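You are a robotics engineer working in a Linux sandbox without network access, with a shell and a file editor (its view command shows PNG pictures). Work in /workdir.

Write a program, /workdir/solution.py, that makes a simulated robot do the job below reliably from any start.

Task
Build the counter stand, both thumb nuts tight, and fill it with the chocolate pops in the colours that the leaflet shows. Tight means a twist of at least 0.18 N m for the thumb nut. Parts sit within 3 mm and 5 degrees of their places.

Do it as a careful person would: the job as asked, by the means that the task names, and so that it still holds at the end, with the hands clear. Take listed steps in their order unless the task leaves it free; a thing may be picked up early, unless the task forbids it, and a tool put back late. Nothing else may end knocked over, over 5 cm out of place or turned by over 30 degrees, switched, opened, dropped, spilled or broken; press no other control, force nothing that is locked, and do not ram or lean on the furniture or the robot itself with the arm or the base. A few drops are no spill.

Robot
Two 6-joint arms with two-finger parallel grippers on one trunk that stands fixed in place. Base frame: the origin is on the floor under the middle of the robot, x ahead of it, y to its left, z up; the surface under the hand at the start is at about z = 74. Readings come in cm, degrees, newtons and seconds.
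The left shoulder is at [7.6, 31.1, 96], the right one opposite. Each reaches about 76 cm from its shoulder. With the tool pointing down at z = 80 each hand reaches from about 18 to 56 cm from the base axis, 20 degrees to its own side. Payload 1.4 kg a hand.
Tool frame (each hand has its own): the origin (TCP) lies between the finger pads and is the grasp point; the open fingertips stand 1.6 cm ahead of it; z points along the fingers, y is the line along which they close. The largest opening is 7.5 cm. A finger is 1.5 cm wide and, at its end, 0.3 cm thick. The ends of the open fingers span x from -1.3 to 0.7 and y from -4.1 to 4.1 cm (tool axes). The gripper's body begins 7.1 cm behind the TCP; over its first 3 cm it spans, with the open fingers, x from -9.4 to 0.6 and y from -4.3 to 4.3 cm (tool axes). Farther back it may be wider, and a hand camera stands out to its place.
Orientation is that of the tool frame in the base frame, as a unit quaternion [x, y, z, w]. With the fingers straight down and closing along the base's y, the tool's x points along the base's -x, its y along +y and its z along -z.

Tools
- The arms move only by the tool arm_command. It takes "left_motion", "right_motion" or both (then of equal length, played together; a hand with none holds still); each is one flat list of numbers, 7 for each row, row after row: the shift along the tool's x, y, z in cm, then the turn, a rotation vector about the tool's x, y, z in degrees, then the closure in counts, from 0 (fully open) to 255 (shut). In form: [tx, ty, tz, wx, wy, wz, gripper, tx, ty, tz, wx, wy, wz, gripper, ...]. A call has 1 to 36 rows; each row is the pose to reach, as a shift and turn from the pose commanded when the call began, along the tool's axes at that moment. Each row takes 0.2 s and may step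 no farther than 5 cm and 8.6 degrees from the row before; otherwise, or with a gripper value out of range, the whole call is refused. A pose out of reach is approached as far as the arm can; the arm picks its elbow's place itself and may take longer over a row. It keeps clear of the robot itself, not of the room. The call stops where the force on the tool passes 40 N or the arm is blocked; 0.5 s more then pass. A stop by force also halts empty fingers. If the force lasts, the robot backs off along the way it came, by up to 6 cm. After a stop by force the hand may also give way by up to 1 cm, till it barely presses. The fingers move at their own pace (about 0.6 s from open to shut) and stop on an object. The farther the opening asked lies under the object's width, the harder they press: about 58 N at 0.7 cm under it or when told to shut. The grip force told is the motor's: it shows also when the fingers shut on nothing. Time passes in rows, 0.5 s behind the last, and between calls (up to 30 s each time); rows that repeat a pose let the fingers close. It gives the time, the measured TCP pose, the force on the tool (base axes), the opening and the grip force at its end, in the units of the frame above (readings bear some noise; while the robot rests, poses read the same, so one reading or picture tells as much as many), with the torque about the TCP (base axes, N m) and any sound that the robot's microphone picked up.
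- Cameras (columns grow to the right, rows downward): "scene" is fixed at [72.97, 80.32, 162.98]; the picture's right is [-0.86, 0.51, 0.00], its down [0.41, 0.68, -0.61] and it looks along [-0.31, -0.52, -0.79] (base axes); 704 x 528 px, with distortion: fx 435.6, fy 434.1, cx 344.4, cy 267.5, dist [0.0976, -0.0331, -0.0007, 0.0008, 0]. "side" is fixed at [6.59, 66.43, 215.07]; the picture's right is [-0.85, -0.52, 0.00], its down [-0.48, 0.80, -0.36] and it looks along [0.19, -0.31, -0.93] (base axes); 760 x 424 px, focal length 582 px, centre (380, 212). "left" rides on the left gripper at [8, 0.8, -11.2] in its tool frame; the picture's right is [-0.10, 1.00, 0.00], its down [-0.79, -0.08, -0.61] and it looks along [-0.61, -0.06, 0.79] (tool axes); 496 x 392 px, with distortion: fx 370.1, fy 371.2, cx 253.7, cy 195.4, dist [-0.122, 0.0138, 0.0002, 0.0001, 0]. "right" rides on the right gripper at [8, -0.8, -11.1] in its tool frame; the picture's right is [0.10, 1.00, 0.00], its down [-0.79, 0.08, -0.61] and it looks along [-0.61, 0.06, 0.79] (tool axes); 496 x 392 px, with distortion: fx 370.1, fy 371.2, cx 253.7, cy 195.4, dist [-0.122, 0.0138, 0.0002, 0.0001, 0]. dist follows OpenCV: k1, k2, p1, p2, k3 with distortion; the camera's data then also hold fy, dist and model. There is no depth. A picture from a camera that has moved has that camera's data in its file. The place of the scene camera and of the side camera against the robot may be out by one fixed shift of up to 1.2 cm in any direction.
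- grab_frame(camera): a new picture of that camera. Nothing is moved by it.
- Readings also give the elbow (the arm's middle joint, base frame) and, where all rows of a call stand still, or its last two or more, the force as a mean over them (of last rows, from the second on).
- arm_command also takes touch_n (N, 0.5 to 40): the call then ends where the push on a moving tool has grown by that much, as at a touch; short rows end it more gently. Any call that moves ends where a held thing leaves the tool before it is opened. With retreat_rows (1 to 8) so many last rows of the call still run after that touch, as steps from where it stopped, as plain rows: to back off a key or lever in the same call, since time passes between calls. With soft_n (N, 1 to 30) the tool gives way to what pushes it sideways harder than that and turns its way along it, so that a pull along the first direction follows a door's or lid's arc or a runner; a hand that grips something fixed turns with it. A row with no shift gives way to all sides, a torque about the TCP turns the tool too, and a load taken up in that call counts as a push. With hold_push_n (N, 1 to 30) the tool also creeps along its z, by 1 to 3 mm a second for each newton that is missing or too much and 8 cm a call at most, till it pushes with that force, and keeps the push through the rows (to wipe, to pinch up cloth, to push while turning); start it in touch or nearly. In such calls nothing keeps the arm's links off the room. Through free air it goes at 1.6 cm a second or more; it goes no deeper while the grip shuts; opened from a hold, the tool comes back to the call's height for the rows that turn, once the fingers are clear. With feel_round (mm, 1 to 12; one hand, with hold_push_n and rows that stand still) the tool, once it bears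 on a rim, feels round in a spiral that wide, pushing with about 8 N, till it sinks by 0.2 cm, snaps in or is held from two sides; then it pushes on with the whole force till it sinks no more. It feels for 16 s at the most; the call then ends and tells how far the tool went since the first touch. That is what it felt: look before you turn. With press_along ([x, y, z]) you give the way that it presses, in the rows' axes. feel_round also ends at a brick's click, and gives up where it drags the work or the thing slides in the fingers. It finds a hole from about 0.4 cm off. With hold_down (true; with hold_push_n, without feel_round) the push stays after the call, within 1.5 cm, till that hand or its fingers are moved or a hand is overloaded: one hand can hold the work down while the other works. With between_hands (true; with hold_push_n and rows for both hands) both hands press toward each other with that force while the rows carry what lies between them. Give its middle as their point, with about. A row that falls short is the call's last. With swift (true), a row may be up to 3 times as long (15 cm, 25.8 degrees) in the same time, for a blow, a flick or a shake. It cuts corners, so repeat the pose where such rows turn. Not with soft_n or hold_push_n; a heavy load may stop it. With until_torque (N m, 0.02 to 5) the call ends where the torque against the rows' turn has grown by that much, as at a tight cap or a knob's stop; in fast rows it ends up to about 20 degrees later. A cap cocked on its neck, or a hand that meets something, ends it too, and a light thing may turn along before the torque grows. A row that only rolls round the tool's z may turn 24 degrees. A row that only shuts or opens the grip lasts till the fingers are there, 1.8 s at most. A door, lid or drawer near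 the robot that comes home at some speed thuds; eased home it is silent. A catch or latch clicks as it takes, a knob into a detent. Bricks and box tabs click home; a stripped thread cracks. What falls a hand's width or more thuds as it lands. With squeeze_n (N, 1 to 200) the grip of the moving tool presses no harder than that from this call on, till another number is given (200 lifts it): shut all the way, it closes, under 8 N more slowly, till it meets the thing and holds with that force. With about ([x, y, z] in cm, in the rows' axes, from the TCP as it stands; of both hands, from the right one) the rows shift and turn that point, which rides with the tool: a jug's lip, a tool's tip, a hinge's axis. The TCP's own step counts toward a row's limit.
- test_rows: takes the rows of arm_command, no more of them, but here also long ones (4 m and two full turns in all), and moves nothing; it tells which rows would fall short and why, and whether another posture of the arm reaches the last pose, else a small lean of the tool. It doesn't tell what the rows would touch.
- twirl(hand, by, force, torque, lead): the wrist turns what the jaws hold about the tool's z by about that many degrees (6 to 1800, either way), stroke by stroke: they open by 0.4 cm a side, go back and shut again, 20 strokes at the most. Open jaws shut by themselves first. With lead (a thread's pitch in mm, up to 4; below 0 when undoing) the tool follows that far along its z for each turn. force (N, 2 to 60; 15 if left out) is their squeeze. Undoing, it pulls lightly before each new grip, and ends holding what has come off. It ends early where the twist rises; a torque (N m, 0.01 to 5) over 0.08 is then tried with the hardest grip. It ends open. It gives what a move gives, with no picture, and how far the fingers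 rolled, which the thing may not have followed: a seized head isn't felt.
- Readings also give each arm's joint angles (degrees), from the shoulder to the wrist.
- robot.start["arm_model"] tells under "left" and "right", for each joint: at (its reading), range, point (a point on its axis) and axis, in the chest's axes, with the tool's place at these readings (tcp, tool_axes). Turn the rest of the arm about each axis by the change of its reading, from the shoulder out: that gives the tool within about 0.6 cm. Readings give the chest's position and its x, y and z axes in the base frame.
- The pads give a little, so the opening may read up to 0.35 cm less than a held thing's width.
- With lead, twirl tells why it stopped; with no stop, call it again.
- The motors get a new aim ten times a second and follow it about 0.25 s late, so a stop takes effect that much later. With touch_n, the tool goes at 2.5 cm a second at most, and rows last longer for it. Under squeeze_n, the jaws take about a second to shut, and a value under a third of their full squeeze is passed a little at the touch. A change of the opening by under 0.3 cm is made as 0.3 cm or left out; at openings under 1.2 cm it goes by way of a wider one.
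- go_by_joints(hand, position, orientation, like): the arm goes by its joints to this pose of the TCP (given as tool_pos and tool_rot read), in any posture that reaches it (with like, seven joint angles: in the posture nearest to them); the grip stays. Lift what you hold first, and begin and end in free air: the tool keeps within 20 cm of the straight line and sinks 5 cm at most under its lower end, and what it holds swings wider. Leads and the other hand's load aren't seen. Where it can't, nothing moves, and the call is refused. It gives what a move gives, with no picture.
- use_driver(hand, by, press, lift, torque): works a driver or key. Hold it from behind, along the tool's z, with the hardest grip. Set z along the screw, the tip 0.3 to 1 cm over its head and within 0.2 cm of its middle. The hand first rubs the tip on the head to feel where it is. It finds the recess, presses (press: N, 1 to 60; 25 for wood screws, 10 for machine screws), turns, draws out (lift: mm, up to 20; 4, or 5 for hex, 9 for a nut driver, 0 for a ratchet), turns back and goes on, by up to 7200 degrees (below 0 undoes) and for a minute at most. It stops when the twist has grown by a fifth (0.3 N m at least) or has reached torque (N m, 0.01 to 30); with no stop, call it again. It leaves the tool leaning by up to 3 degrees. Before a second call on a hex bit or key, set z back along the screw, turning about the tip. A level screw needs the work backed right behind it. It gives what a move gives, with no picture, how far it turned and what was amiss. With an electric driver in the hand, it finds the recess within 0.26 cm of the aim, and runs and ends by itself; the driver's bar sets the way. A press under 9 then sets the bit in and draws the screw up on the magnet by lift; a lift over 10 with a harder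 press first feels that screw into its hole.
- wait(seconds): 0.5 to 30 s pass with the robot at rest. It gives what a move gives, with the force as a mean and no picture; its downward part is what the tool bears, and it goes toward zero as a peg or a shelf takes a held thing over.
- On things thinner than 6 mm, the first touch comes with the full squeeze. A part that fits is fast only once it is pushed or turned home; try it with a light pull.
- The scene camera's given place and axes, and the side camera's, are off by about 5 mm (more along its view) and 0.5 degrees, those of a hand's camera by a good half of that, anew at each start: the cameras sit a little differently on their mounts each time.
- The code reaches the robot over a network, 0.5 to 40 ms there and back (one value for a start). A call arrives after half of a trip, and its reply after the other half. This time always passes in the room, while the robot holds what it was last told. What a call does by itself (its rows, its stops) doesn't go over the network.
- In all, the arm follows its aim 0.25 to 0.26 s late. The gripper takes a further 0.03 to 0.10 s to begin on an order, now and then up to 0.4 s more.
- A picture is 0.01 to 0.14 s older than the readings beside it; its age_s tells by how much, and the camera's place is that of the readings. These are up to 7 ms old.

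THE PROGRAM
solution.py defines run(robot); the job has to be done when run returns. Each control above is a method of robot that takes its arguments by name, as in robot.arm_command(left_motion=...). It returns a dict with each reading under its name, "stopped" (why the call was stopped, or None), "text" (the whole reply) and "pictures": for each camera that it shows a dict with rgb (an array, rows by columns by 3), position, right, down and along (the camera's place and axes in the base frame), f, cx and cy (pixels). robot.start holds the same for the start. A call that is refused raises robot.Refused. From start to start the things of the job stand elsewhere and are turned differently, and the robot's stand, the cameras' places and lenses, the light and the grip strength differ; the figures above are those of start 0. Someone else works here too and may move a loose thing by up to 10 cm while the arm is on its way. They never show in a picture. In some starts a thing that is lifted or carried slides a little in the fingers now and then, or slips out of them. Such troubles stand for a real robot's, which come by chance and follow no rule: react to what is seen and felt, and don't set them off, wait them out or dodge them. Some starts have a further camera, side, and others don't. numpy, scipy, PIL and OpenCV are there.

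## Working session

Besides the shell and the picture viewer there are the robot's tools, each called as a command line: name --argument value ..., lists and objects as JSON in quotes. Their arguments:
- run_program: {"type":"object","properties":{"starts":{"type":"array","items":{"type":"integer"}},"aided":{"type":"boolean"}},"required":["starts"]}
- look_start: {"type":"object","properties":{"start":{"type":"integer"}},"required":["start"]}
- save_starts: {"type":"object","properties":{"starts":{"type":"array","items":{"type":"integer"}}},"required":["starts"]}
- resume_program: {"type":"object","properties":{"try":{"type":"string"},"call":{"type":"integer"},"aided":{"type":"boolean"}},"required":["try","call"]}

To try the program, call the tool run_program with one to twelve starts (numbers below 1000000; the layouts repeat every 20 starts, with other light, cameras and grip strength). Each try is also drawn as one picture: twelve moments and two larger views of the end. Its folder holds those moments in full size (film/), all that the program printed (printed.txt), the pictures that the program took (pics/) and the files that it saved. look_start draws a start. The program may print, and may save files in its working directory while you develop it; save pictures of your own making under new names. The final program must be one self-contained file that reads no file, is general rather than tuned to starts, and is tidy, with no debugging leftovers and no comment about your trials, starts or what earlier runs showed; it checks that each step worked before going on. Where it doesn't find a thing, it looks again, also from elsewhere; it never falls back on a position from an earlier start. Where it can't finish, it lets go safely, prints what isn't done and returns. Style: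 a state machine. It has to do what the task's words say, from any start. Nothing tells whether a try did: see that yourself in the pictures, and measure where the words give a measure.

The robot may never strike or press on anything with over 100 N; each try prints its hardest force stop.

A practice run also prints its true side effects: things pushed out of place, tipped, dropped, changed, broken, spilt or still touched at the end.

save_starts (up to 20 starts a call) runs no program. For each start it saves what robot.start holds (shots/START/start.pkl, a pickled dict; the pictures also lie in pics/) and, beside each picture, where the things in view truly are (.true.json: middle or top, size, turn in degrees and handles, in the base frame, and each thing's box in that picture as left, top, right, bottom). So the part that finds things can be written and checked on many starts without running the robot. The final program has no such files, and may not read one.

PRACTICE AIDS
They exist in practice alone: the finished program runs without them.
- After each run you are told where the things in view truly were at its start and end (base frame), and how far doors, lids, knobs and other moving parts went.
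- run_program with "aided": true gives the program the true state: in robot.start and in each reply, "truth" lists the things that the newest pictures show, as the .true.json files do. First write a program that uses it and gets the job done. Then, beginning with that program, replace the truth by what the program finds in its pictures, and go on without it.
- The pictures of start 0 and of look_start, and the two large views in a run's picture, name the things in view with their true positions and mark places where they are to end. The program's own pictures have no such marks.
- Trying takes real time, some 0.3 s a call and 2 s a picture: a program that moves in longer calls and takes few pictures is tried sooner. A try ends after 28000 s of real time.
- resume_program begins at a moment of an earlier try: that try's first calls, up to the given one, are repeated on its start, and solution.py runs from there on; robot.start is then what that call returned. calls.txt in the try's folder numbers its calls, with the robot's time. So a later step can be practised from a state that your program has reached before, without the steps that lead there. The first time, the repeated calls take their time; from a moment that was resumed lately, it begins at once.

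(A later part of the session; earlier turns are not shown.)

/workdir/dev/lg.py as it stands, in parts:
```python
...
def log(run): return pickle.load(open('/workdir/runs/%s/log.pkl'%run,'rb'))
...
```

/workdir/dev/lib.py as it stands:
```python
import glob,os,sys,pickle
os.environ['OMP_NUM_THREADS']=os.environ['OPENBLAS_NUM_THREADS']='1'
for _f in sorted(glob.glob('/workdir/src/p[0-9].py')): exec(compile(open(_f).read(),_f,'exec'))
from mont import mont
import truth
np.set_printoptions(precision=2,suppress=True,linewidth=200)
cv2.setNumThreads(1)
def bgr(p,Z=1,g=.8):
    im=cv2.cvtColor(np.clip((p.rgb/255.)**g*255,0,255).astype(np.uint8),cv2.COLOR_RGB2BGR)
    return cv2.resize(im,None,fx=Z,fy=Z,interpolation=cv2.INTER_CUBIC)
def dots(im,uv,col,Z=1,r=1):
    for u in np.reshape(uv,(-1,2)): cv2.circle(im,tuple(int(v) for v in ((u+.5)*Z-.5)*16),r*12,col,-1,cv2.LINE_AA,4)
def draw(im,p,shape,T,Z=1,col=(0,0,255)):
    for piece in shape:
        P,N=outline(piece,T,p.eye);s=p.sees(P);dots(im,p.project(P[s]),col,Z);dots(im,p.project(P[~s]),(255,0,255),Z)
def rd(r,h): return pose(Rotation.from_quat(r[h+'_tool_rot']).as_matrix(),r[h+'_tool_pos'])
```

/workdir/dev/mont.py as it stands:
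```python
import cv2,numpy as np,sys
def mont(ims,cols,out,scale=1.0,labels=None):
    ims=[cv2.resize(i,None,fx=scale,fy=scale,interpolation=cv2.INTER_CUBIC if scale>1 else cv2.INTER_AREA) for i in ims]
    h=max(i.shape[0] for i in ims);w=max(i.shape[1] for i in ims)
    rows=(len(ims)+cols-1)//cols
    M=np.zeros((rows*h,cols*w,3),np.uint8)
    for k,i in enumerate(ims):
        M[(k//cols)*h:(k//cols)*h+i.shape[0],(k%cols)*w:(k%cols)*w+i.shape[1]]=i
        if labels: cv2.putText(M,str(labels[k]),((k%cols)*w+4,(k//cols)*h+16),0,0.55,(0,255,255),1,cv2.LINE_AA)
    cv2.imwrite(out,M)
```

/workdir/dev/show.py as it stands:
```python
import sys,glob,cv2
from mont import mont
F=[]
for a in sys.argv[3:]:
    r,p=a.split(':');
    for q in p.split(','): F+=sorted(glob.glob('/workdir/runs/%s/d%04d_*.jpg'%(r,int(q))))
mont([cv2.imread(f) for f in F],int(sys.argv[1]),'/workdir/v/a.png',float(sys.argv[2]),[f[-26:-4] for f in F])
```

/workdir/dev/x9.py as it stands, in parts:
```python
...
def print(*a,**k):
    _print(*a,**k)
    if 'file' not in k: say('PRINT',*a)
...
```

View /workdir/runs/017_start101/film.png

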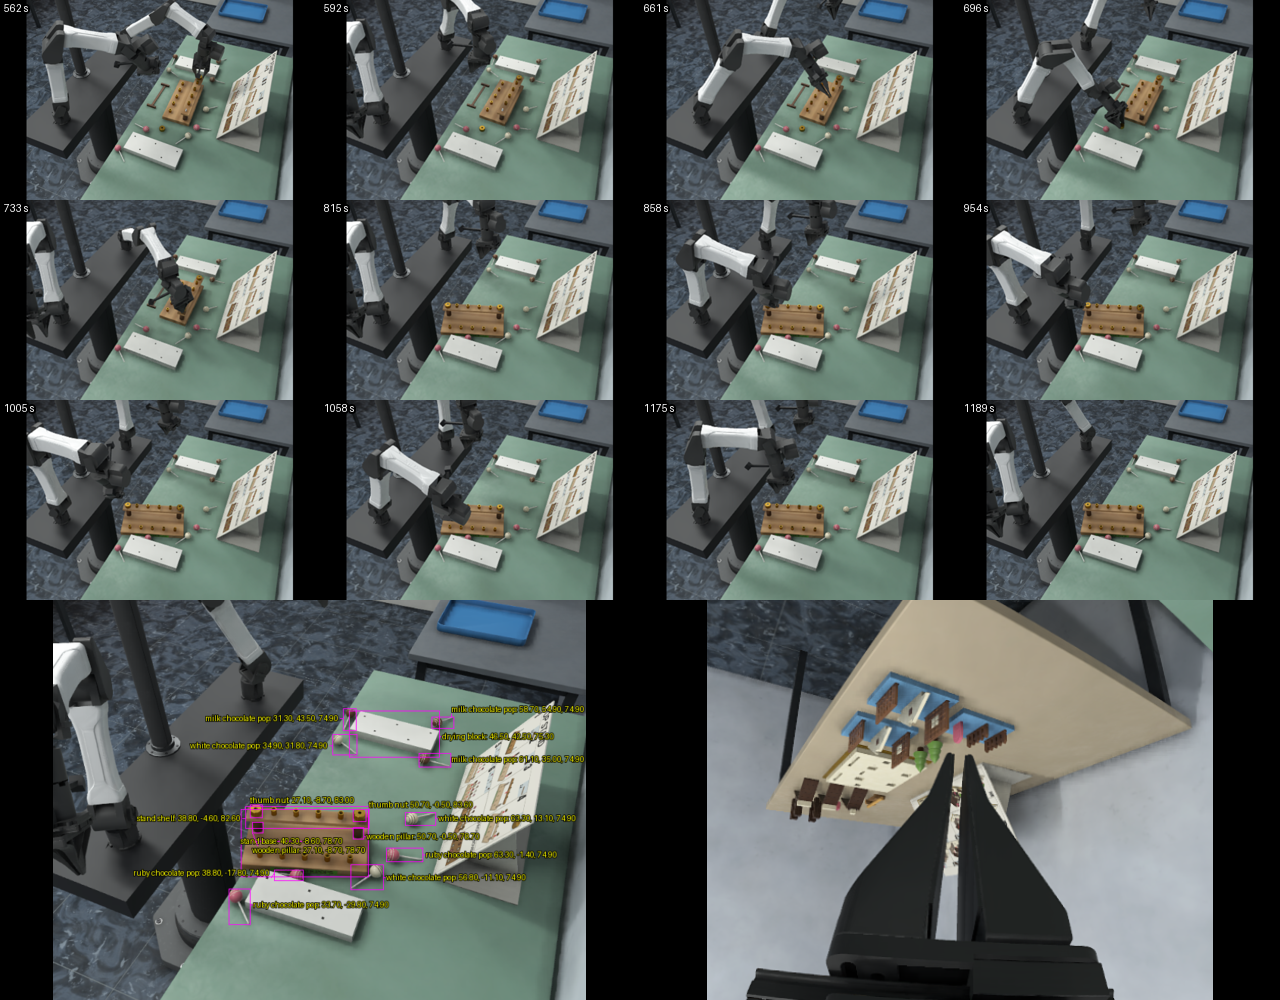

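```bash
cd /workdir/runs/017_start101; grep -n -A14 '^\[474' dbg.txt | cut -c1-240 | head -30; sed -n 470,482p calls.txt | cut -c1-300; ls pics | sed -n 1,30p | tr '\n' ' '; ls film; cat ../../dev/lg.py; cat ../../dev/dbg.py
```

```text
55:[474 781s]   turn [-0.19 -0.08 -0.74 -0.04  0.07 -0.2 ] F [-4.  2.  0.] Mz 0.05 gap 2.79 37.40
56:[474 781s]  WIND False left 130.00 tilt 35
57-[475 783s]   gap left (4.1,) 3.99 44.90
58-[476 788s] TEXT ['heard: thud']
59-[478 789s]  cam left reach 22 2 202 [-0.    0.01 -0.27 -0.2  -0.02 -0.01]
60-[478 789s]  refit nut [ 0.8   4.61  0.05 -0.01 -0.01 -0.37] 0.41
61-[478 789s]  NUT 0.40 (array([  4.24, -12.52,   9.6 ]), 0, -122.0)
62-[479 790s]   slide left aim-now [ 1.04  3.11 -3.24 -0.95 -0.15 -0.18] at [52.92 -0.55 84.38] F [ 4. -4.  0.]
63-[480 792s]   slide left aim-now [ 0.23  0.38 -0.54 -0.12 -0.06  0.05] at [52.38 -0.59 84.2 ] F [ 3. -4.  1.]
64-[481 793s]   gap left (0, 40) 2.59 36.70
65-[482 796s]   turn [ 1.33  1.19 -0.67 -0.46  0.83 -0.18] F [ 2. -1. -0.] Mz 0.02 gap 2.56 35.30
66-[483 799s]   turn [ 2.03 -0.17  0.72  0.59  1.4  -0.15] F [-3. -1.  1.] Mz 0.08 gap 2.54 33.60
67-[484 802s]   turn [ 1.91 -3.18  1.08  1.77  1.61 -0.18] F [-6. -0.  1.] Mz 0.13 gap 2.50 31.60
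68-[484 802s]  WIND False left 130.00 tilt 35
69-[485 803s]   gap left (4.1,) 4.12 1.00
70-[488 809s]  cam left reach 21 2 165 [-0.02 -0.05  1.07  1.33 -1.3   0.04]
470 771.4 s arm_command
471 772.5 s arm_command
472 775.4 s arm_command
473 778.4 s arm_command
474 781.4 s arm_command
475 783.0 s arm_command
476 787.7 s arm_command
477 788.7 s wait
478 788.7 s grab_frame
479 790.3 s arm_command
480 791.8 s arm_command
481 792.9 s arm_command
482 796.2 s arm_command
477_right.json 477_right.png 481_left.json 481_left.png 482_right.json 482_right.png 497_left.json 497_left.png 498_right.json 498_right.png 503_left.json 503_left.png 515_left.json 515_left.png 524_left.json 524_left.png 534_left.json 534_left.png 544_left.json 544_left.png 551_left.json 551_left.png 554_right.json 554_right.png 557_right.json 557_right.png 560_left.json 560_left.png 563_right.json 563_right.png 00_562s.png
01_592s.png
02_661s.png
03_696s.png
04_733s.png
05_815s.png
06_858s.png
07_954s.png
08_1005s.png
09_1058s.png
10_1175s.png
11_1189s.png
from lib import *
import io
class _U(pickle.Unpickler):
    def persistent_load(s,n): return None if n in('REC','PIC') else Calibration.Sight if n=='Sight' else globals()[n]
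def unsnap(run,n): return _U(open('/workdir/runs/%s/s%04d.pkl'%(run,n),'rb')).load()
def log(run): return pickle.load(open('/workdir/runs/%s/log.pkl'%run,'rb'))
def pic(L,n,rig,off=0):
    """picture of call n with the calibration of rig"""
    n-=off;h=L[n][1]['camera'];d=dict(L[n][2]['pictures'][h]);d['rgb']=cv2.imdecode(d['rgb'],1)
    m=n
    while h+'_tool_pos' not in L[m][2]: m-=1
    rig.reply=L[m][2];rig.rested=True
    class R:
        def grab_frame(s,camera): return {'pictures':{h:d}}
    rig.robot=R();return rig.picture(h)
def crop(p,items,centre,half=2.5,size=400):
    u=p.project(centre[None])[0];r=half*p.lens.focal[0]/((centre-p.eye)@p.camera[:3,2]);Z=size/(2*r)
    M=np.array([[Z,0,size/2-Z*u[0]],[0,Z,size/2-Z*u[1]]]);im=cv2.warpAffine(bgr(p),M,(size,size),flags=cv2.INTER_CUBIC)
    for shape,T,col in items:
        for piece in shape:
            P,N=outline(piece,T,p.eye)
            for v in p.project(P[p.sees(P)]): cv2.circle(im,tuple(int(x) for x in (M@[*v,1])*16),18,col,-1,cv2.LINE_AA,4)
    return im
def snaps(run): return sorted(int(f[-8:-4]) for f in glob.glob('/workdir/runs/%s/s0*.pkl'%run))

# ---- development harness
import pickle,time,traceback
np.set_printoptions(precision=2,suppress=True,linewidth=220)
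cv2.setNumThreads(1)
class Recorder:
    def __init__(s,robot):
        s._r=robot;s.start=robot.start;s.Refused=robot.Refused;s.log=[('start',{},robot.start)];s.n=0;s.truth={};s.clock=robot.start.get('clock',0);s.take(robot.start)
    def take(s,r):
        s.clock=r.get('clock',s.clock)
        if r.get('truth'): s.last_truth=r['truth']
    def __getattr__(s,name):
        f=getattr(s._r,name)
        def call(**k):
            r=f(**k);s.n+=1;s.take(r);d=dict(r)
            if d.get('pictures'): d['pictures']={c:{**p,'rgb':cv2.imencode('.png',p['rgb'])[1]} for c,p in d['pictures'].items()}
            s.log.append((name,k,d))
            if r.get('stopped'): say('STOP',r['stopped'])
            if any(w in r.get('text','').lower() for w in('sound','hear','thud','click','crack')): say('TEXT',[l for l in r['text'].splitlines() if any(w in l.lower() for w in('sound','hear','thud','click','crack'))])
            return r
        return call
REC=None
def say(*a):
    with open('dbg.txt','a') as f: print('[%d %.0fs]'%(REC.n,REC.clock),*[('%.2f'%x if isinstance(x,float) else x) for x in a],file=f)
def overlay(p,items,name,centre=None,Z=2):
    im=cv2.cvtColor(np.clip((p.rgb/255.)**.8*255,0,255).astype(np.uint8),cv2.COLOR_RGB2BGR);im=cv2.resize(im,None,fx=Z,fy=Z,interpolation=cv2.INTER_CUBIC)
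    for shape,T,col in items:
        for piece in shape:
            P,N=outline(piece,T,p.eye)
            for u in p.project(P[p.sees(P)]): cv2.circle(im,tuple(int(v) for v in((u+.5)*Z-.5)*16),18,col,-1,cv2.LINE_AA,4)
    cv2.imwrite('d%04d_%s.jpg'%(REC.n,name),im,[1,92])
def harness(robot,body):
    global REC
    REC=Recorder(robot);t=time.process_time()
    try: body(REC)
    except Exception: say(traceback.format_exc());print(traceback.format_exc()[-700:])
    finally:
        say('END cpu',time.process_time()-t);pickle.dump(REC.log,open('log.pkl','wb'))
import io
class _P(pickle.Pickler):
    def persistent_id(s,o):
        if isinstance(o,type) and o.__name__ in globals() and globals()[o.__name__] is o and o.__name__ not in('Rotation',): return o.__name__
        if o is Calibration.Sight: return 'Sight'
        if isinstance(o,Recorder): return 'REC'
        if isinstance(o,Picture): return 'PIC'
class _U(pickle.Unpickler):
    def persistent_load(s,n): return REC if n=='REC' else None if n=='PIC' else Calibration.Sight if n=='Sight' else globals()[n]
def snap(o,rig):
    r=rig.reply;rig.reply={k:v for k,v in r.items() if k!='pictures'};_P(open('s%04d.pkl'%REC.n,'wb')).dump(o);rig.reply=r
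def unsnap(run,n):
    REC.n=n;return _U(open('/workdir/runs/%s/s%04d.pkl'%(run,n),'rb')).load()
def tell(name,near=None,stand=None):
    """true centre of a thing in the true stand frame"""
    T=[t for r in REC.log[-3:] for t in r[2].get('truth') or []][::-1];b=[t for t in T if t['name']=='stand base']
    if not b: return None
    S=flat(*b[0]['centre'][:2],b[0]['yaw']+90);C=[(apply(inv(S),np.array(t['centre'],float)),t['tilt'],t['yaw']) for t in T if name in t['name']]
    return min(C,key=lambda c:norm(c[0]-near)) if C else None
def wrap(cls,name,after=None,before=None):
    f=getattr(cls,name) if cls else globals()[name]
    def g(*a,**k):
        m=before and before(*a,**k);r=f(*a,**k);after and after(r,m,*a,**k);return r
    setattr(cls,name,g) if cls else globals().__setitem__(name,g)
wrap(None,'fit_camera',lambda r,C,p,shape,T,reach:say(' cam',p.hand,'reach %d'%reach,r[2].sum(),len(r[2]),twist_to(C,p.camera)),lambda p,*a:p.camera)
def _refit(r,m,P,kind,T,*a):
    say(' refit',kind,twist_to(T,r[0]),float(r[1]))
    for p in P: overlay(p,[(SHAPES[kind],r[0],(0,0,255))]+([(BASE_SHAPE,p.camera@inv(p.on_stand),(255,255,0))] if p.on_stand is not None else []),p.hand)
wrap(None,'refit',_refit)
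def _slide(r,m,g,h,T,*a,**k): say('  slide',h,'aim-now',twist_to(g.tool(h),g.aimed(h)),'at',g.tool(h)[:3,3],'F',np.array(g.reply[h+'_wrist_force']).round(0))
wrap(Rig,'slide',_slide)
wrap(Rig,'set_gap',lambda r,m,g,h,*a,**k:say('  gap',h,a,r,g.reply[h+'_gripper_force']))
```

```bash
cd /workdir/dev; cat > a9.py <<'E'
from lg import *
L=log('017_start101')
for n in list(range(454,466))+list(range(470,479)):
    name,k,r=L[n-423]
    if 'left_tool_pos' not in r: continue
    print(n,name,{a:b for a,b in k.items() if 'motion' not in a},len(k.get('left_motion',[]))//7,r['clock'],r['left_tool_pos'],r['left_wrist_force'],r['left_moment'],r['left_finger_gap'],r['left_gripper_force'],[ (t['centre'],t['yaw']) for t in r.get('truth') or [] if t['name']=='stand base'])
print(L[475-423][2]['text'])
E
python a9.py; python show.py 3 1 017_start101:449,469,478
```

```text
454 arm_command {'until_torque': 0.15} 12 736.2 [51.51, -0.46, 84.0] [-0.5, 0.2, 3.5] [-0.19, -0.08, 0.06] 2.82 39.2 [([48.3, 12.0, 78.7], -91.0)]
455 arm_command {'until_torque': 0.15} 11 739.3 [51.84, 0.31, 83.95] [0.1, -0.3, 0.8] [0.12, 0.22, 0.05] 2.82 38.6 [([48.3, 12.0, 78.7], -91.0)]
456 arm_command {'until_torque': 0.15} 12 743.8 [52.36, 0.58, 83.88] [-1.9, 1.3, -1.6] [0.05, 0.04, 0.04] 2.82 39.5 [([48.3, 12.0, 78.7], -91.0)]
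457 arm_command {'squeeze_n': 200} 1 744.8 [52.46, 0.5, 83.94] [-0.2, 0.0, 0.6] [0.02, 0.0, 0.05] 4.02 0.1 [([48.3, 12.0, 78.7], -91.0)]
458 arm_command {} 22 749.8 [51.65, -1.09, 84.15] [0.0, -0.2, 0.7] [0.0, 0.02, -0.02] 4.03 1.0 [([48.3, 12.0, 78.7], -91.0)]
459 wait {'seconds': 0.5} 0 750.8 [51.66, -1.07, 84.14] [-0.3, 1.3, 1.1] [-0.02, 0.0, 0.01] 4.03 0.0 [([48.3, 12.0, 78.7], -91.0)]
461 arm_command {} 3 752.0 [51.71, -1.06, 84.31] [-0.4, 0.1, -0.3] [0.0, -0.02, -0.02] 4.02 0.0 [([48.3, 12.0, 78.7], -91.0)]
462 arm_command {'squeeze_n': 40} 1 753.2 [51.82, -1.13, 84.33] [-0.4, 1.4, -0.2] [-0.16, -0.07, -0.03] 2.76 38.9 [([48.3, 12.0, 78.7], -91.0)]
463 arm_command {'until_torque': 0.15} 13 757.1 [51.63, -0.61, 84.21] [-0.1, 0.3, 1.3] [-0.41, -0.15, 0.04] 2.76 38.4 [([48.3, 12.0, 78.7], -91.0)]
464 arm_command {'until_torque': 0.15} 11 759.8 [51.81, -0.07, 84.09] [1.0, 1.3, -0.6] [-0.24, 0.36, 0.05] 2.76 37.9 [([48.3, 12.0, 78.7], -91.0)]
465 arm_command {'until_torque': 0.15} 12 763.3 [52.2, 0.2, 84.08] [1.3, -0.5, 1.3] [-0.06, -0.03, 0.03] 2.74 37.5 [([48.3, 12.0, 78.7], -91.0)]
470 arm_command {} 3 771.4 [51.75, -1.01, 84.3] [-0.1, 0.6, -0.1] [0.0, 0.01, 0.03] 4.04 0.0 [([48.3, 12.0, 78.7], -91.0)]
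471 arm_command {'squeeze_n': 40} 1 772.5 [51.78, -1.15, 84.32] [1.1, -1.6, 1.1] [-0.05, 0.17, 0.02] 2.79 37.3 [([48.3, 12.0, 78.7], -91.0)]
472 arm_command {'until_torque': 0.15} 12 775.4 [51.65, -0.56, 84.13] [-1.5, 1.8, 2.7] [-0.33, -0.11, 0.03] 2.79 37.5 [([48.3, 12.0, 78.7], -91.0)]
473 arm_command {'until_torque': 0.15} 11 778.4 [51.77, -0.12, 84.09] [-0.3, 1.7, 1.0] [-0.24, 0.08, 0.04] 2.79 37.2 [([48.3, 12.0, 78.7], -91.0)]
474 arm_command {'until_torque': 0.15} 12 781.4 [52.19, 0.2, 83.98] [-3.7, 1.8, 0.4] [-0.1, -0.01, 0.05] 2.79 37.4 [([48.3, 12.0, 78.7], -91.0)]
475 arm_command {'squeeze_n': 200} 1 783.0 [52.24, 0.4, 83.7] [2.9, -1.0, 0.6] [-0.03, -0.15, 0.27] 3.99 44.9 [([48.3, 12.0, 78.7], -91.0)]
476 arm_command {} 21 787.7 [50.39, -1.4, 83.93] [-0.9, 0.1, 0.1] [0.12, 0.1, -0.45] 3.94 42.8 [([39.9, -9.1, 78.7], 18.0)]
477 wait {'seconds': 0.5} 0 788.7 [50.39, -1.4, 83.94] [-0.9, -0.2, 0.6] [0.09, 0.09, -0.51] 3.94 42.8 [([39.9, -9.1, 78.7], 18.0)]
clock: 783.0
left_tool_pos: [52.24, 0.4, 83.7]
left_tool_rot: [0.709, 0.641, -0.23, 0.185]
left_wrist_force: [2.9, -1.0, 0.6]
left_mean force: [-0.75, 0.38, 0.33]
left_moment: [-0.03, -0.15, 0.27]
left_finger_gap: 3.99
left_gripper_force: 44.9
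left_joint angles: [26.8, 67.9, 0.0, 33.1, 67.4, 57.4, -65.7]
left_elbow: [29.59, 18.12, 105.91]
right_tool_pos: [19.44, -49.72, 107.49]
right_tool_rot: [0.443, 0.845, -0.139, 0.267]
right_wrist_force: [0.2, -0.5, -1.3]
right_mean force: [0.13, -0.14, 0.08]
right_moment: [0.0, 0.01, 0.01]
right_finger_gap: 3.6
right_gripper_force: 0.1
right_joint angles: [-56.0, -25.8, 0.0, 106.3, 64.5, 89.6, -0.4]
right_elbow: [0.7, -22.09, 119.79]
left joints allow a turn about the tool's z of: [50.0, -10.0]
chest position: [0.0, 0.01, 96.01]
chest axes: [[1.0, 0.0, 0.0], [0.0, 1.0, 0.0], [0.0, 0.0, 1.0]]
```

View /workdir/v/a.png

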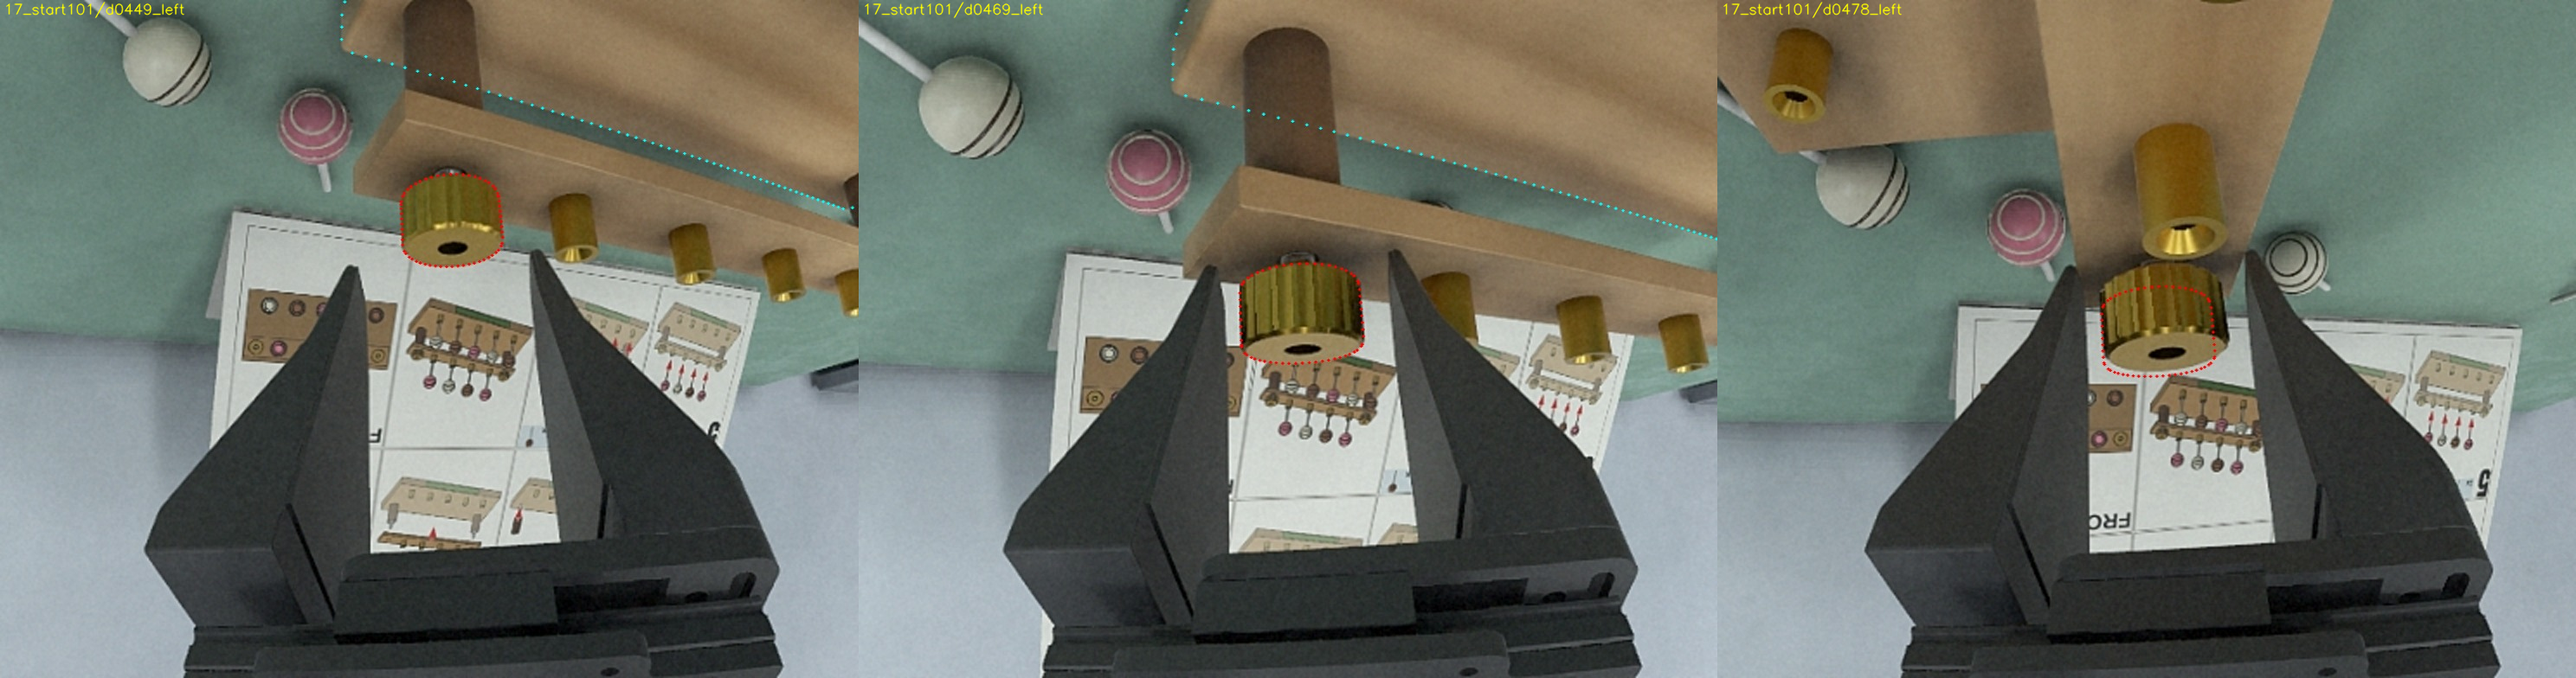

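```bash
cd /workdir/runs; tail -1 017_start101/dbg.txt; ls -la --time-style=full-iso 017_start101 | awk '{print $7,$9}' | sort | sed -n '2,3p;$p'; for d in 01[0-6]*; do echo $d $(tail -1 $d/dbg.txt | cut -c1-60); done; cat ../dev/ed.py
```

```text
[833 1189s] END cpu 46.05
00:00:00.000000000 calls.txt
00:00:00.000000000 film.png
02:29:44.901007850 .
010_start111 [80 85s] END cpu 4.77
011_start111 [90 85s] END cpu 7.39
012_start100 [128 233s] END cpu 44.43
012_start101 [129 211s] END cpu 30.41
012_start102 [162 264s] END cpu 41.24
012_start103 [141 241s] END cpu 47.59
013_start100 [297 413s] END cpu 35.98
013_start101 [258 355s] END cpu 28.42
013_start102 [117 190s] END cpu 36.83
013_start103 [282 405s] END cpu 46.01
014_start101 [310 488s] END cpu 0.51
015_start101 [350 583s] END cpu 0.37
016_start101 [536 904s] END cpu 44.22
def sub(f,a,b,n=1):
    f='/workdir/'+(f if '/' in f else 'src/%s.py'%f);s=open(f).read();assert s.count(a)>=1,(f,a);open(f,'w').write(s.replace(a,b,n))
def cut(f,a,b,new):
    """replace from a up to (not including) b"""
    f='/workdir/'+(f if '/' in f else 'src/%s.py'%f);s=open(f).read();i=s.index(a);j=s.index(b,i+1) if b else len(s);open(f,'w').write(s[:i]+new+s[j:])
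```

```bash
cd /workdir; cat src/p6.py
```

```text
# ------------------------------------------------------------------------------------ the scene

class Scene:
    """What is known of the table, and the looking that it takes to know it."""

    def __init__(self, rig):
        self.rig, self.calibration = rig, rig.calibration
        self.leaflet, self.fixtures, self.loose, self.spots = None, [], [], np.zeros((0, 3))
        self.mounted = {}
        self.pictures = []

    @property
    def stand(self):
        return self.calibration.stand

    @property
    def built(self):
        """The things that are on the stand."""
        return [Thing(thing.kind, self.stand @ thing.pose) for thing in self.mounted.values()]

    @property
    def stand_shape(self):
        shape, threads = list(BASE_SHAPE), dict(THREADS)
        for slot, thing in self.mounted.items():
            if slot.kind == 'shelf':
                shape += placed(SHELF_SHAPE, thing.pose)
            if slot.kind == 'nut':
                del threads[slot.y]
        return shape + list(threads.values())

    def solids(self, but=None):
        """All that stands in the way, but for one loose thing or the thing in one slot."""
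        things = self.fixtures + [thing for slot, thing in zip(self.mounted, self.built) if slot != but] + self.loose
        return solids_of('base', self.stand) + [solid for thing in things if thing is not but for solid in thing.solids]

    def unexplored(self):
        """The known solids, and all the room that things not yet found may take."""
        low = [Unknown(*block(flat(60, 20), 60, 100, -60, 12))]
        if self.leaflet is not None:
            return low + self.solids() + [block(self.leaflet @ PAGE @ pose(p=30 * EX), 20, 100, -10, 42)]
        front = self.stand[0, 3] + 14 if self.calibration.places else 50
        return low + [Unknown(*block(flat(front, 20) @ PAGE @ pose(p=40 * EX), 40, 100, -40, 32))]

    def look(self, hand, held=(), roughly=False):
        picture = self.rig.picture(hand)
        if self.calibration.places:
            self.register(picture, held, roughly)
        return picture

    def register(self, picture, held=(), roughly=False):
        """Fits a picture to the stand, which also improves the calibration."""
        stand, camera, doubt, free = self.stand, picture.camera, picture.doubt, picture.free
        sigma = np.sqrt(np.diag(doubt))
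        reach = 3 + 14 * norm(sigma[:3]) + 28 * norm(sigma[3:])
        unsure = roughly and reach > 22
        if unsure:
            picture.camera = aim_at_stand(picture, self.stand_shape, stand)
        picture.free = picture.apart_from([thing for thing in self.built if thing.kind != 'shelf'] + list(held))
        seen, weight, agree = fit_camera(picture, self.stand_shape, stand, min(reach, 22))
        picture.free, count, share = free, agree.sum(), agree.sum() / max(len(agree), 1)
        if unsure:
            ends = picture.sees(apply(stand, grid([-5, 0, 5], [-16, 16], [1]))).reshape(3, 2).any(0).all()
            good = ends and count >= 50 and share > 0.6
        else:
            good = count >= 50 and share > 0.45 or len(held) and count >= 12 and share > 0.65
        if not good:
            picture.camera, picture.doubt = camera, doubt
            return False
        picture.on_stand = inv(stand) @ picture.camera
        self.calibration.add_sight(picture.hand, picture.q, seen, weight)
        picture.camera = self.stand @ picture.on_stand
        return True

    def update(self, pictures):
        """Brings the cameras of pictures in line with the latest calibration."""
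        for p in pictures:
            if p.on_stand is None:
                p.camera, p.doubt = self.calibration.camera(p.hand, p.q), self.calibration.camera_doubt(p.hand, p.q)
            else:
                p.camera = self.stand @ p.on_stand
        return pictures

    def go_to_best(self, hand, postures, merits, solids):
        """Goes to the best of the postures that is free, if there is one."""
        ranked = postures[np.argsort(-merits)[:np.isfinite(merits).sum()]][:600]
        return any(self.rig.reach(hand, q, solids) for q in ranked[self.rig.room(hand, ranked, solids) > 1.5][:40:8])

    def look_from(self, hand, postures, merits, solids, roughly=False):
        if not self.go_to_best(hand, postures, merits, solids):
            raise Setback('no place to look from')
        return self.look(hand, roughly=roughly)

    def share_in_view(self, hand, cameras, points):
        """Which points each camera pose would have in the free part of its picture."""
        lens, local = self.rig.lenses[hand], apply(inv(cameras), points)
        free = open_view(lens, hand, round(self.rig.gap(hand), 1))
        return (sample(free, lens.project(local)) > 0.9) & (local[..., 2] > 5)

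    def measure_fingers(self, hand):
        """Learns from the open fingertips how the camera sits on the hand."""
        self.rig.set_gap(hand, OPEN)
        picture = self.rig.picture(hand)
        picture.camera, picture.doubt = camera_mount(hand), spread(Calibration.SIGMA[19:])
        picture.free, picture.blockers = np.ones_like(picture.free), picture.blockers[:0]
        seen, weight, agree = fit_camera(picture, FINGERTIP_SHAPE, np.eye(4), 20)
        if agree.mean() > 0.45:
            weight = weight @ np.linalg.inv(np.eye(6) + spread([0.1] * 3, [0.05] * 3) @ weight)
            self.calibration.finger_sights[hand].append((twist_to(camera_mount(hand), seen), weight))
        self.rig.set_gap(hand, SHUT)

    def base_views(self, hand, T, near):
        """Postures that look at a base at T, with merits for seeing all of it from above."""
        postures, cameras = self.rig.viewpoints(hand, apply(T, 2 * EZ), near, 48, 40)
        whole = self.share_in_view(hand, cameras, apply(T, grid([-9, 0, 9], [-18, -6, 6, 18], [2]))).mean(1)
        return postures, whole + unit(cameras[:, :3, 3] - T[:3, 3])[:, 2]

    def find_stand(self, hands=HANDS):
        """Looks over the table until a picture shows the base well."""
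        model = self.calibration
        guess = self.stand if model.places else flat(46, 20)
        for attempt in range(12):
            hand = min(hands, key=lambda h: norm(shoulder(h) - guess[:3, 3]))
            postures, merits = self.base_views(hand, guess, 40)
            merits = 10 * merits - effort(self.rig.q(hand), postures)
            picture = self.look_from(hand, postures, merits, self.unexplored(), True)
            if picture.on_stand is not None:
                return
            score, T = match_stand([picture], Overhead([15, -50], [85, 90], 0.5))
            if score > 0.6:
                if model.places and T[:3, 0] @ self.stand[:3, 0] < 0:
                    T = T @ pose(rot(180 * EZ))
                turn = (bearing(T[:3, 0]) - model.places[-1][2] + 180) % 360 - 180 if model.places else bearing(T[:3, 0])
                model.new_place(20, np.array([T[0, 3], T[1, 3], turn + (model.places[-1][2] if model.places else 0)]))
                picture.doubt = picture.doubt + spread([0.1, 0.1, 2], [1, 1, 0.1])
                if self.register(picture, roughly=True):
                    return
                del model.places[-1], model.drifts[-1]
            guess = T if score > 0.3 and attempt % 3 != 2 else flat(*RNG.uniform([36, -15], [54, 55]))
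        raise Setback('the base of the stand was not found')

    def calibrate(self, hand, count=6):
        """Views of the base from postures that differ widely."""
        for _ in range(count + 6):
            done = [s.q for s in self.calibration.sights if s.hand == hand]
            if len(done) >= count:
                return
            postures, merits = self.base_views(hand, self.stand, 27 if len(done) > 1 else 38)
            novelty = np.min([norm((postures - q) * [0, 1, 1, 1, 1, 0.6]) for q in done], 0) if done else 0
            merits = novelty - 14 * effort(self.rig.q(hand), postures) + (50 if len(done) > 1 else 200) * merits
            self.pictures.append(self.look_from(hand, postures, merits, self.unexplored(), True))
        raise Setback('the %s camera could not make out the base' % hand)

    def cells(self):
        """Points all over the part of the table that the arms can reach."""
        cells = grid(np.arange(-22, 31, 3), np.arange(-60, 61, 3), [TABLE + 1.5]) + self.stand[:3, 3] * [1, 1, 0]
        return cells[np.min([norm((cells - shoulder(hand))[:, :2]) for hand in HANDS], 0) < 76]

    def sweep(self, cells, times=2):
        """Takes more pictures until the cells have been seen well so many times."""
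        def shown(hand, cameras):
            lines = cameras[:, None, :3, 3] - cells
            return self.share_in_view(hand, cameras, cells) & (norm(lines) < 58) & (unit(lines)[..., 2] > 0.55)

        solids = self.unexplored()
        need = times - sum((shown(p.hand, p.camera[None])[0] for p in self.pictures), np.zeros(len(cells)))
        for _ in range(30):
            if (need > 0).mean() < 0.01:
                return
            options = []
            for hand in HANDS:
                targets = cells[RNG.choice(np.flatnonzero(need > 0), 1500)]
                postures, cameras = self.rig.viewpoints(hand, targets, 30, 50, 40, 1500)
                free = self.rig.room(hand, postures, solids) > 1.5
                gains = shown(hand, cameras[free]) @ np.clip(need, 0, 2)
                options.append((hand, postures[free], gains / (3 + effort(self.rig.q(hand), postures[free]))))
            hand, postures, merits = max(options, key=lambda option: option[2].max(initial=0))
            if merits.max(initial=0) < 0.002 * len(cells):
                return
            self.pictures.append(self.look_from(hand, postures, merits, solids))
            need -= shown(hand, self.pictures[-1].camera[None])[0]

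    def close_look(self, points, near, solids, hands=HANDS, facing=EZ, earlier=()):
        """A picture of some points from nearby, from about the facing direction and unlike earlier ones."""
        centre, options = points.mean(0), []
        for hand in hands:
            postures, cameras = self.rig.viewpoints(hand, centre, near, 50, 15)
            eyes = cameras[:, :3, 3]
            shown = self.share_in_view(hand, cameras, points) & in_sight(eyes, points, solids)
            novelty = np.min([np.minimum(angle_between(eyes - centre, p.eye - centre), 40) for p in earlier] or [0], 0)
            merits = (60 * shown.mean(1) - norm(eyes - centre) - angle_between(eyes - centre, facing) / 4 + novelty / 2
                      - 2 * effort(self.rig.q(hand), postures))
            options.append((hand, postures, np.where(self.rig.room(hand, postures, self.unexplored()) > 1.5, merits, -np.inf)))
        return self.look_from(*max(options, key=lambda option: option[2].max(initial=-np.inf)), self.unexplored())

    def find_fixtures(self, view):
        """The leaflet and the drying blocks."""
        pictures = self.pictures
        score, T = match_leaflet(pictures, view)
        if score < 0.5:
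            raise Setback('the leaflet was not found')
        showing = nearest_views(pictures, apply(T, 15 * EY), 3) + nearest_views(pictures, apply(T, -15 * EY), 3)
        self.leaflet = fit_thing(showing, SHAPES['leaflet'], T, spread([0.1, 0.1, 2], [1, 1, 0.1]), 12).pose
        self.fixtures = [Thing('leaflet', self.leaflet)] + [thing for thing in self.fixtures if thing.kind == 'rest']
        for T in match_box(pictures, view, lambda p: p.colour('paper'), 4.8, 12.5, 2.6, 3):
            fit = fit_thing(nearest_views(pictures, T[:3, 3]), SHAPES['block'], T, spread([0.1, 0.1, 3], [0.8, 0.8, 0.1]), 10)
            if agreement(fit) > 0.4:
                self.fixtures.append(Thing('block', fit.pose))

    def find_shelf(self, view):
        """The loose shelf, and the rest on which it lies."""
        for T in match_box(self.pictures, view, woodwork, 2, 14.8, 2.2, 2):
            if distance(apply(T, EZ), solids_of('base', self.stand)) > 0:
                fit = fit_thing(nearest_views(self.pictures, T[:3, 3]), SHELF_SHAPE, shifted(T, 1.7 * EZ),
                                spread([2, 6, 3], [0.8, 0.8, 0.5]), 10)
                if agreement(fit) > 0.3:
                    self.loose.append(Thing('shelf', fit.pose))
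                    if not any(thing.kind == 'rest' for thing in self.fixtures):
                        self.fixtures.append(Thing('rest', flat(*fit.pose[:2, 3], bearing(fit.pose[:3, 0]))))
                    return

    def take_stock(self):
        """Makes out everything that lies about from the pictures, and looks closer at what is doubtful."""
        view, self.loose = Overhead(self.stand[:2, 3] - [26, 64], self.stand[:2, 3] + [34, 64]), []
        self.update(self.pictures)
        self.find_fixtures(view)
        if not any(thing.kind == 'shelf' for thing in self.built):
            self.find_shelf(view)
        large = self.solids()
        small = spot(self.pictures, view, large, self.leaflet)
        doubtful = [thing for thing in small if thing.merit < 0.5 or not thing.whole or thing.point[2] > TABLE + 3]
        for thing in doubtful:
            for _ in range(2):
                around = thing.point + 5 * heading(np.arange(0, 360, 60)) * (thing.kind in FLAVOURS) + EZ
                self.pictures.append(self.close_look(around, 22, large, earlier=self.pictures[-1:]))
        self.loose += spot(self.update(self.pictures), view, large, self.leaflet) if doubtful else small
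        table, seen = view.lay(self.pictures, lambda p: p.colour('table'), 0)
        bare = ndimage.distance_transform_edt((table[..., 0] > 0.45) & (seen > 0.1)) * view.step > 2.5
        self.spots = view.points(0)[::3, ::3][bare[::3, ::3]]

    def read_leaflet(self):
        """The flavours that the leaflet's view from above shows, for the shelf's sockets and then the base's."""
        dots = DIAGRAM_SCALE * np.vstack([vec(ROW_X, SHELF_ROW, 0), vec(-ROW_X, BASE_ROW, 0)])
        T, pictures, readings = self.leaflet @ DIAGRAM, [], []
        for _ in range(5):
            frame = apply(T, grid([-3.5, 3.5], [-6, 0, 6], [0.5]))
            pictures.append(self.close_look(frame, 20, self.solids(), facing=T[:3, 2], earlier=pictures))
            readings.append(read_dots(pictures[-1], T, dots))
            if readings[-1] and readings.count(readings[-1]) > 1:
                return readings[-1]
        raise Setback('the leaflet could not be read')
```

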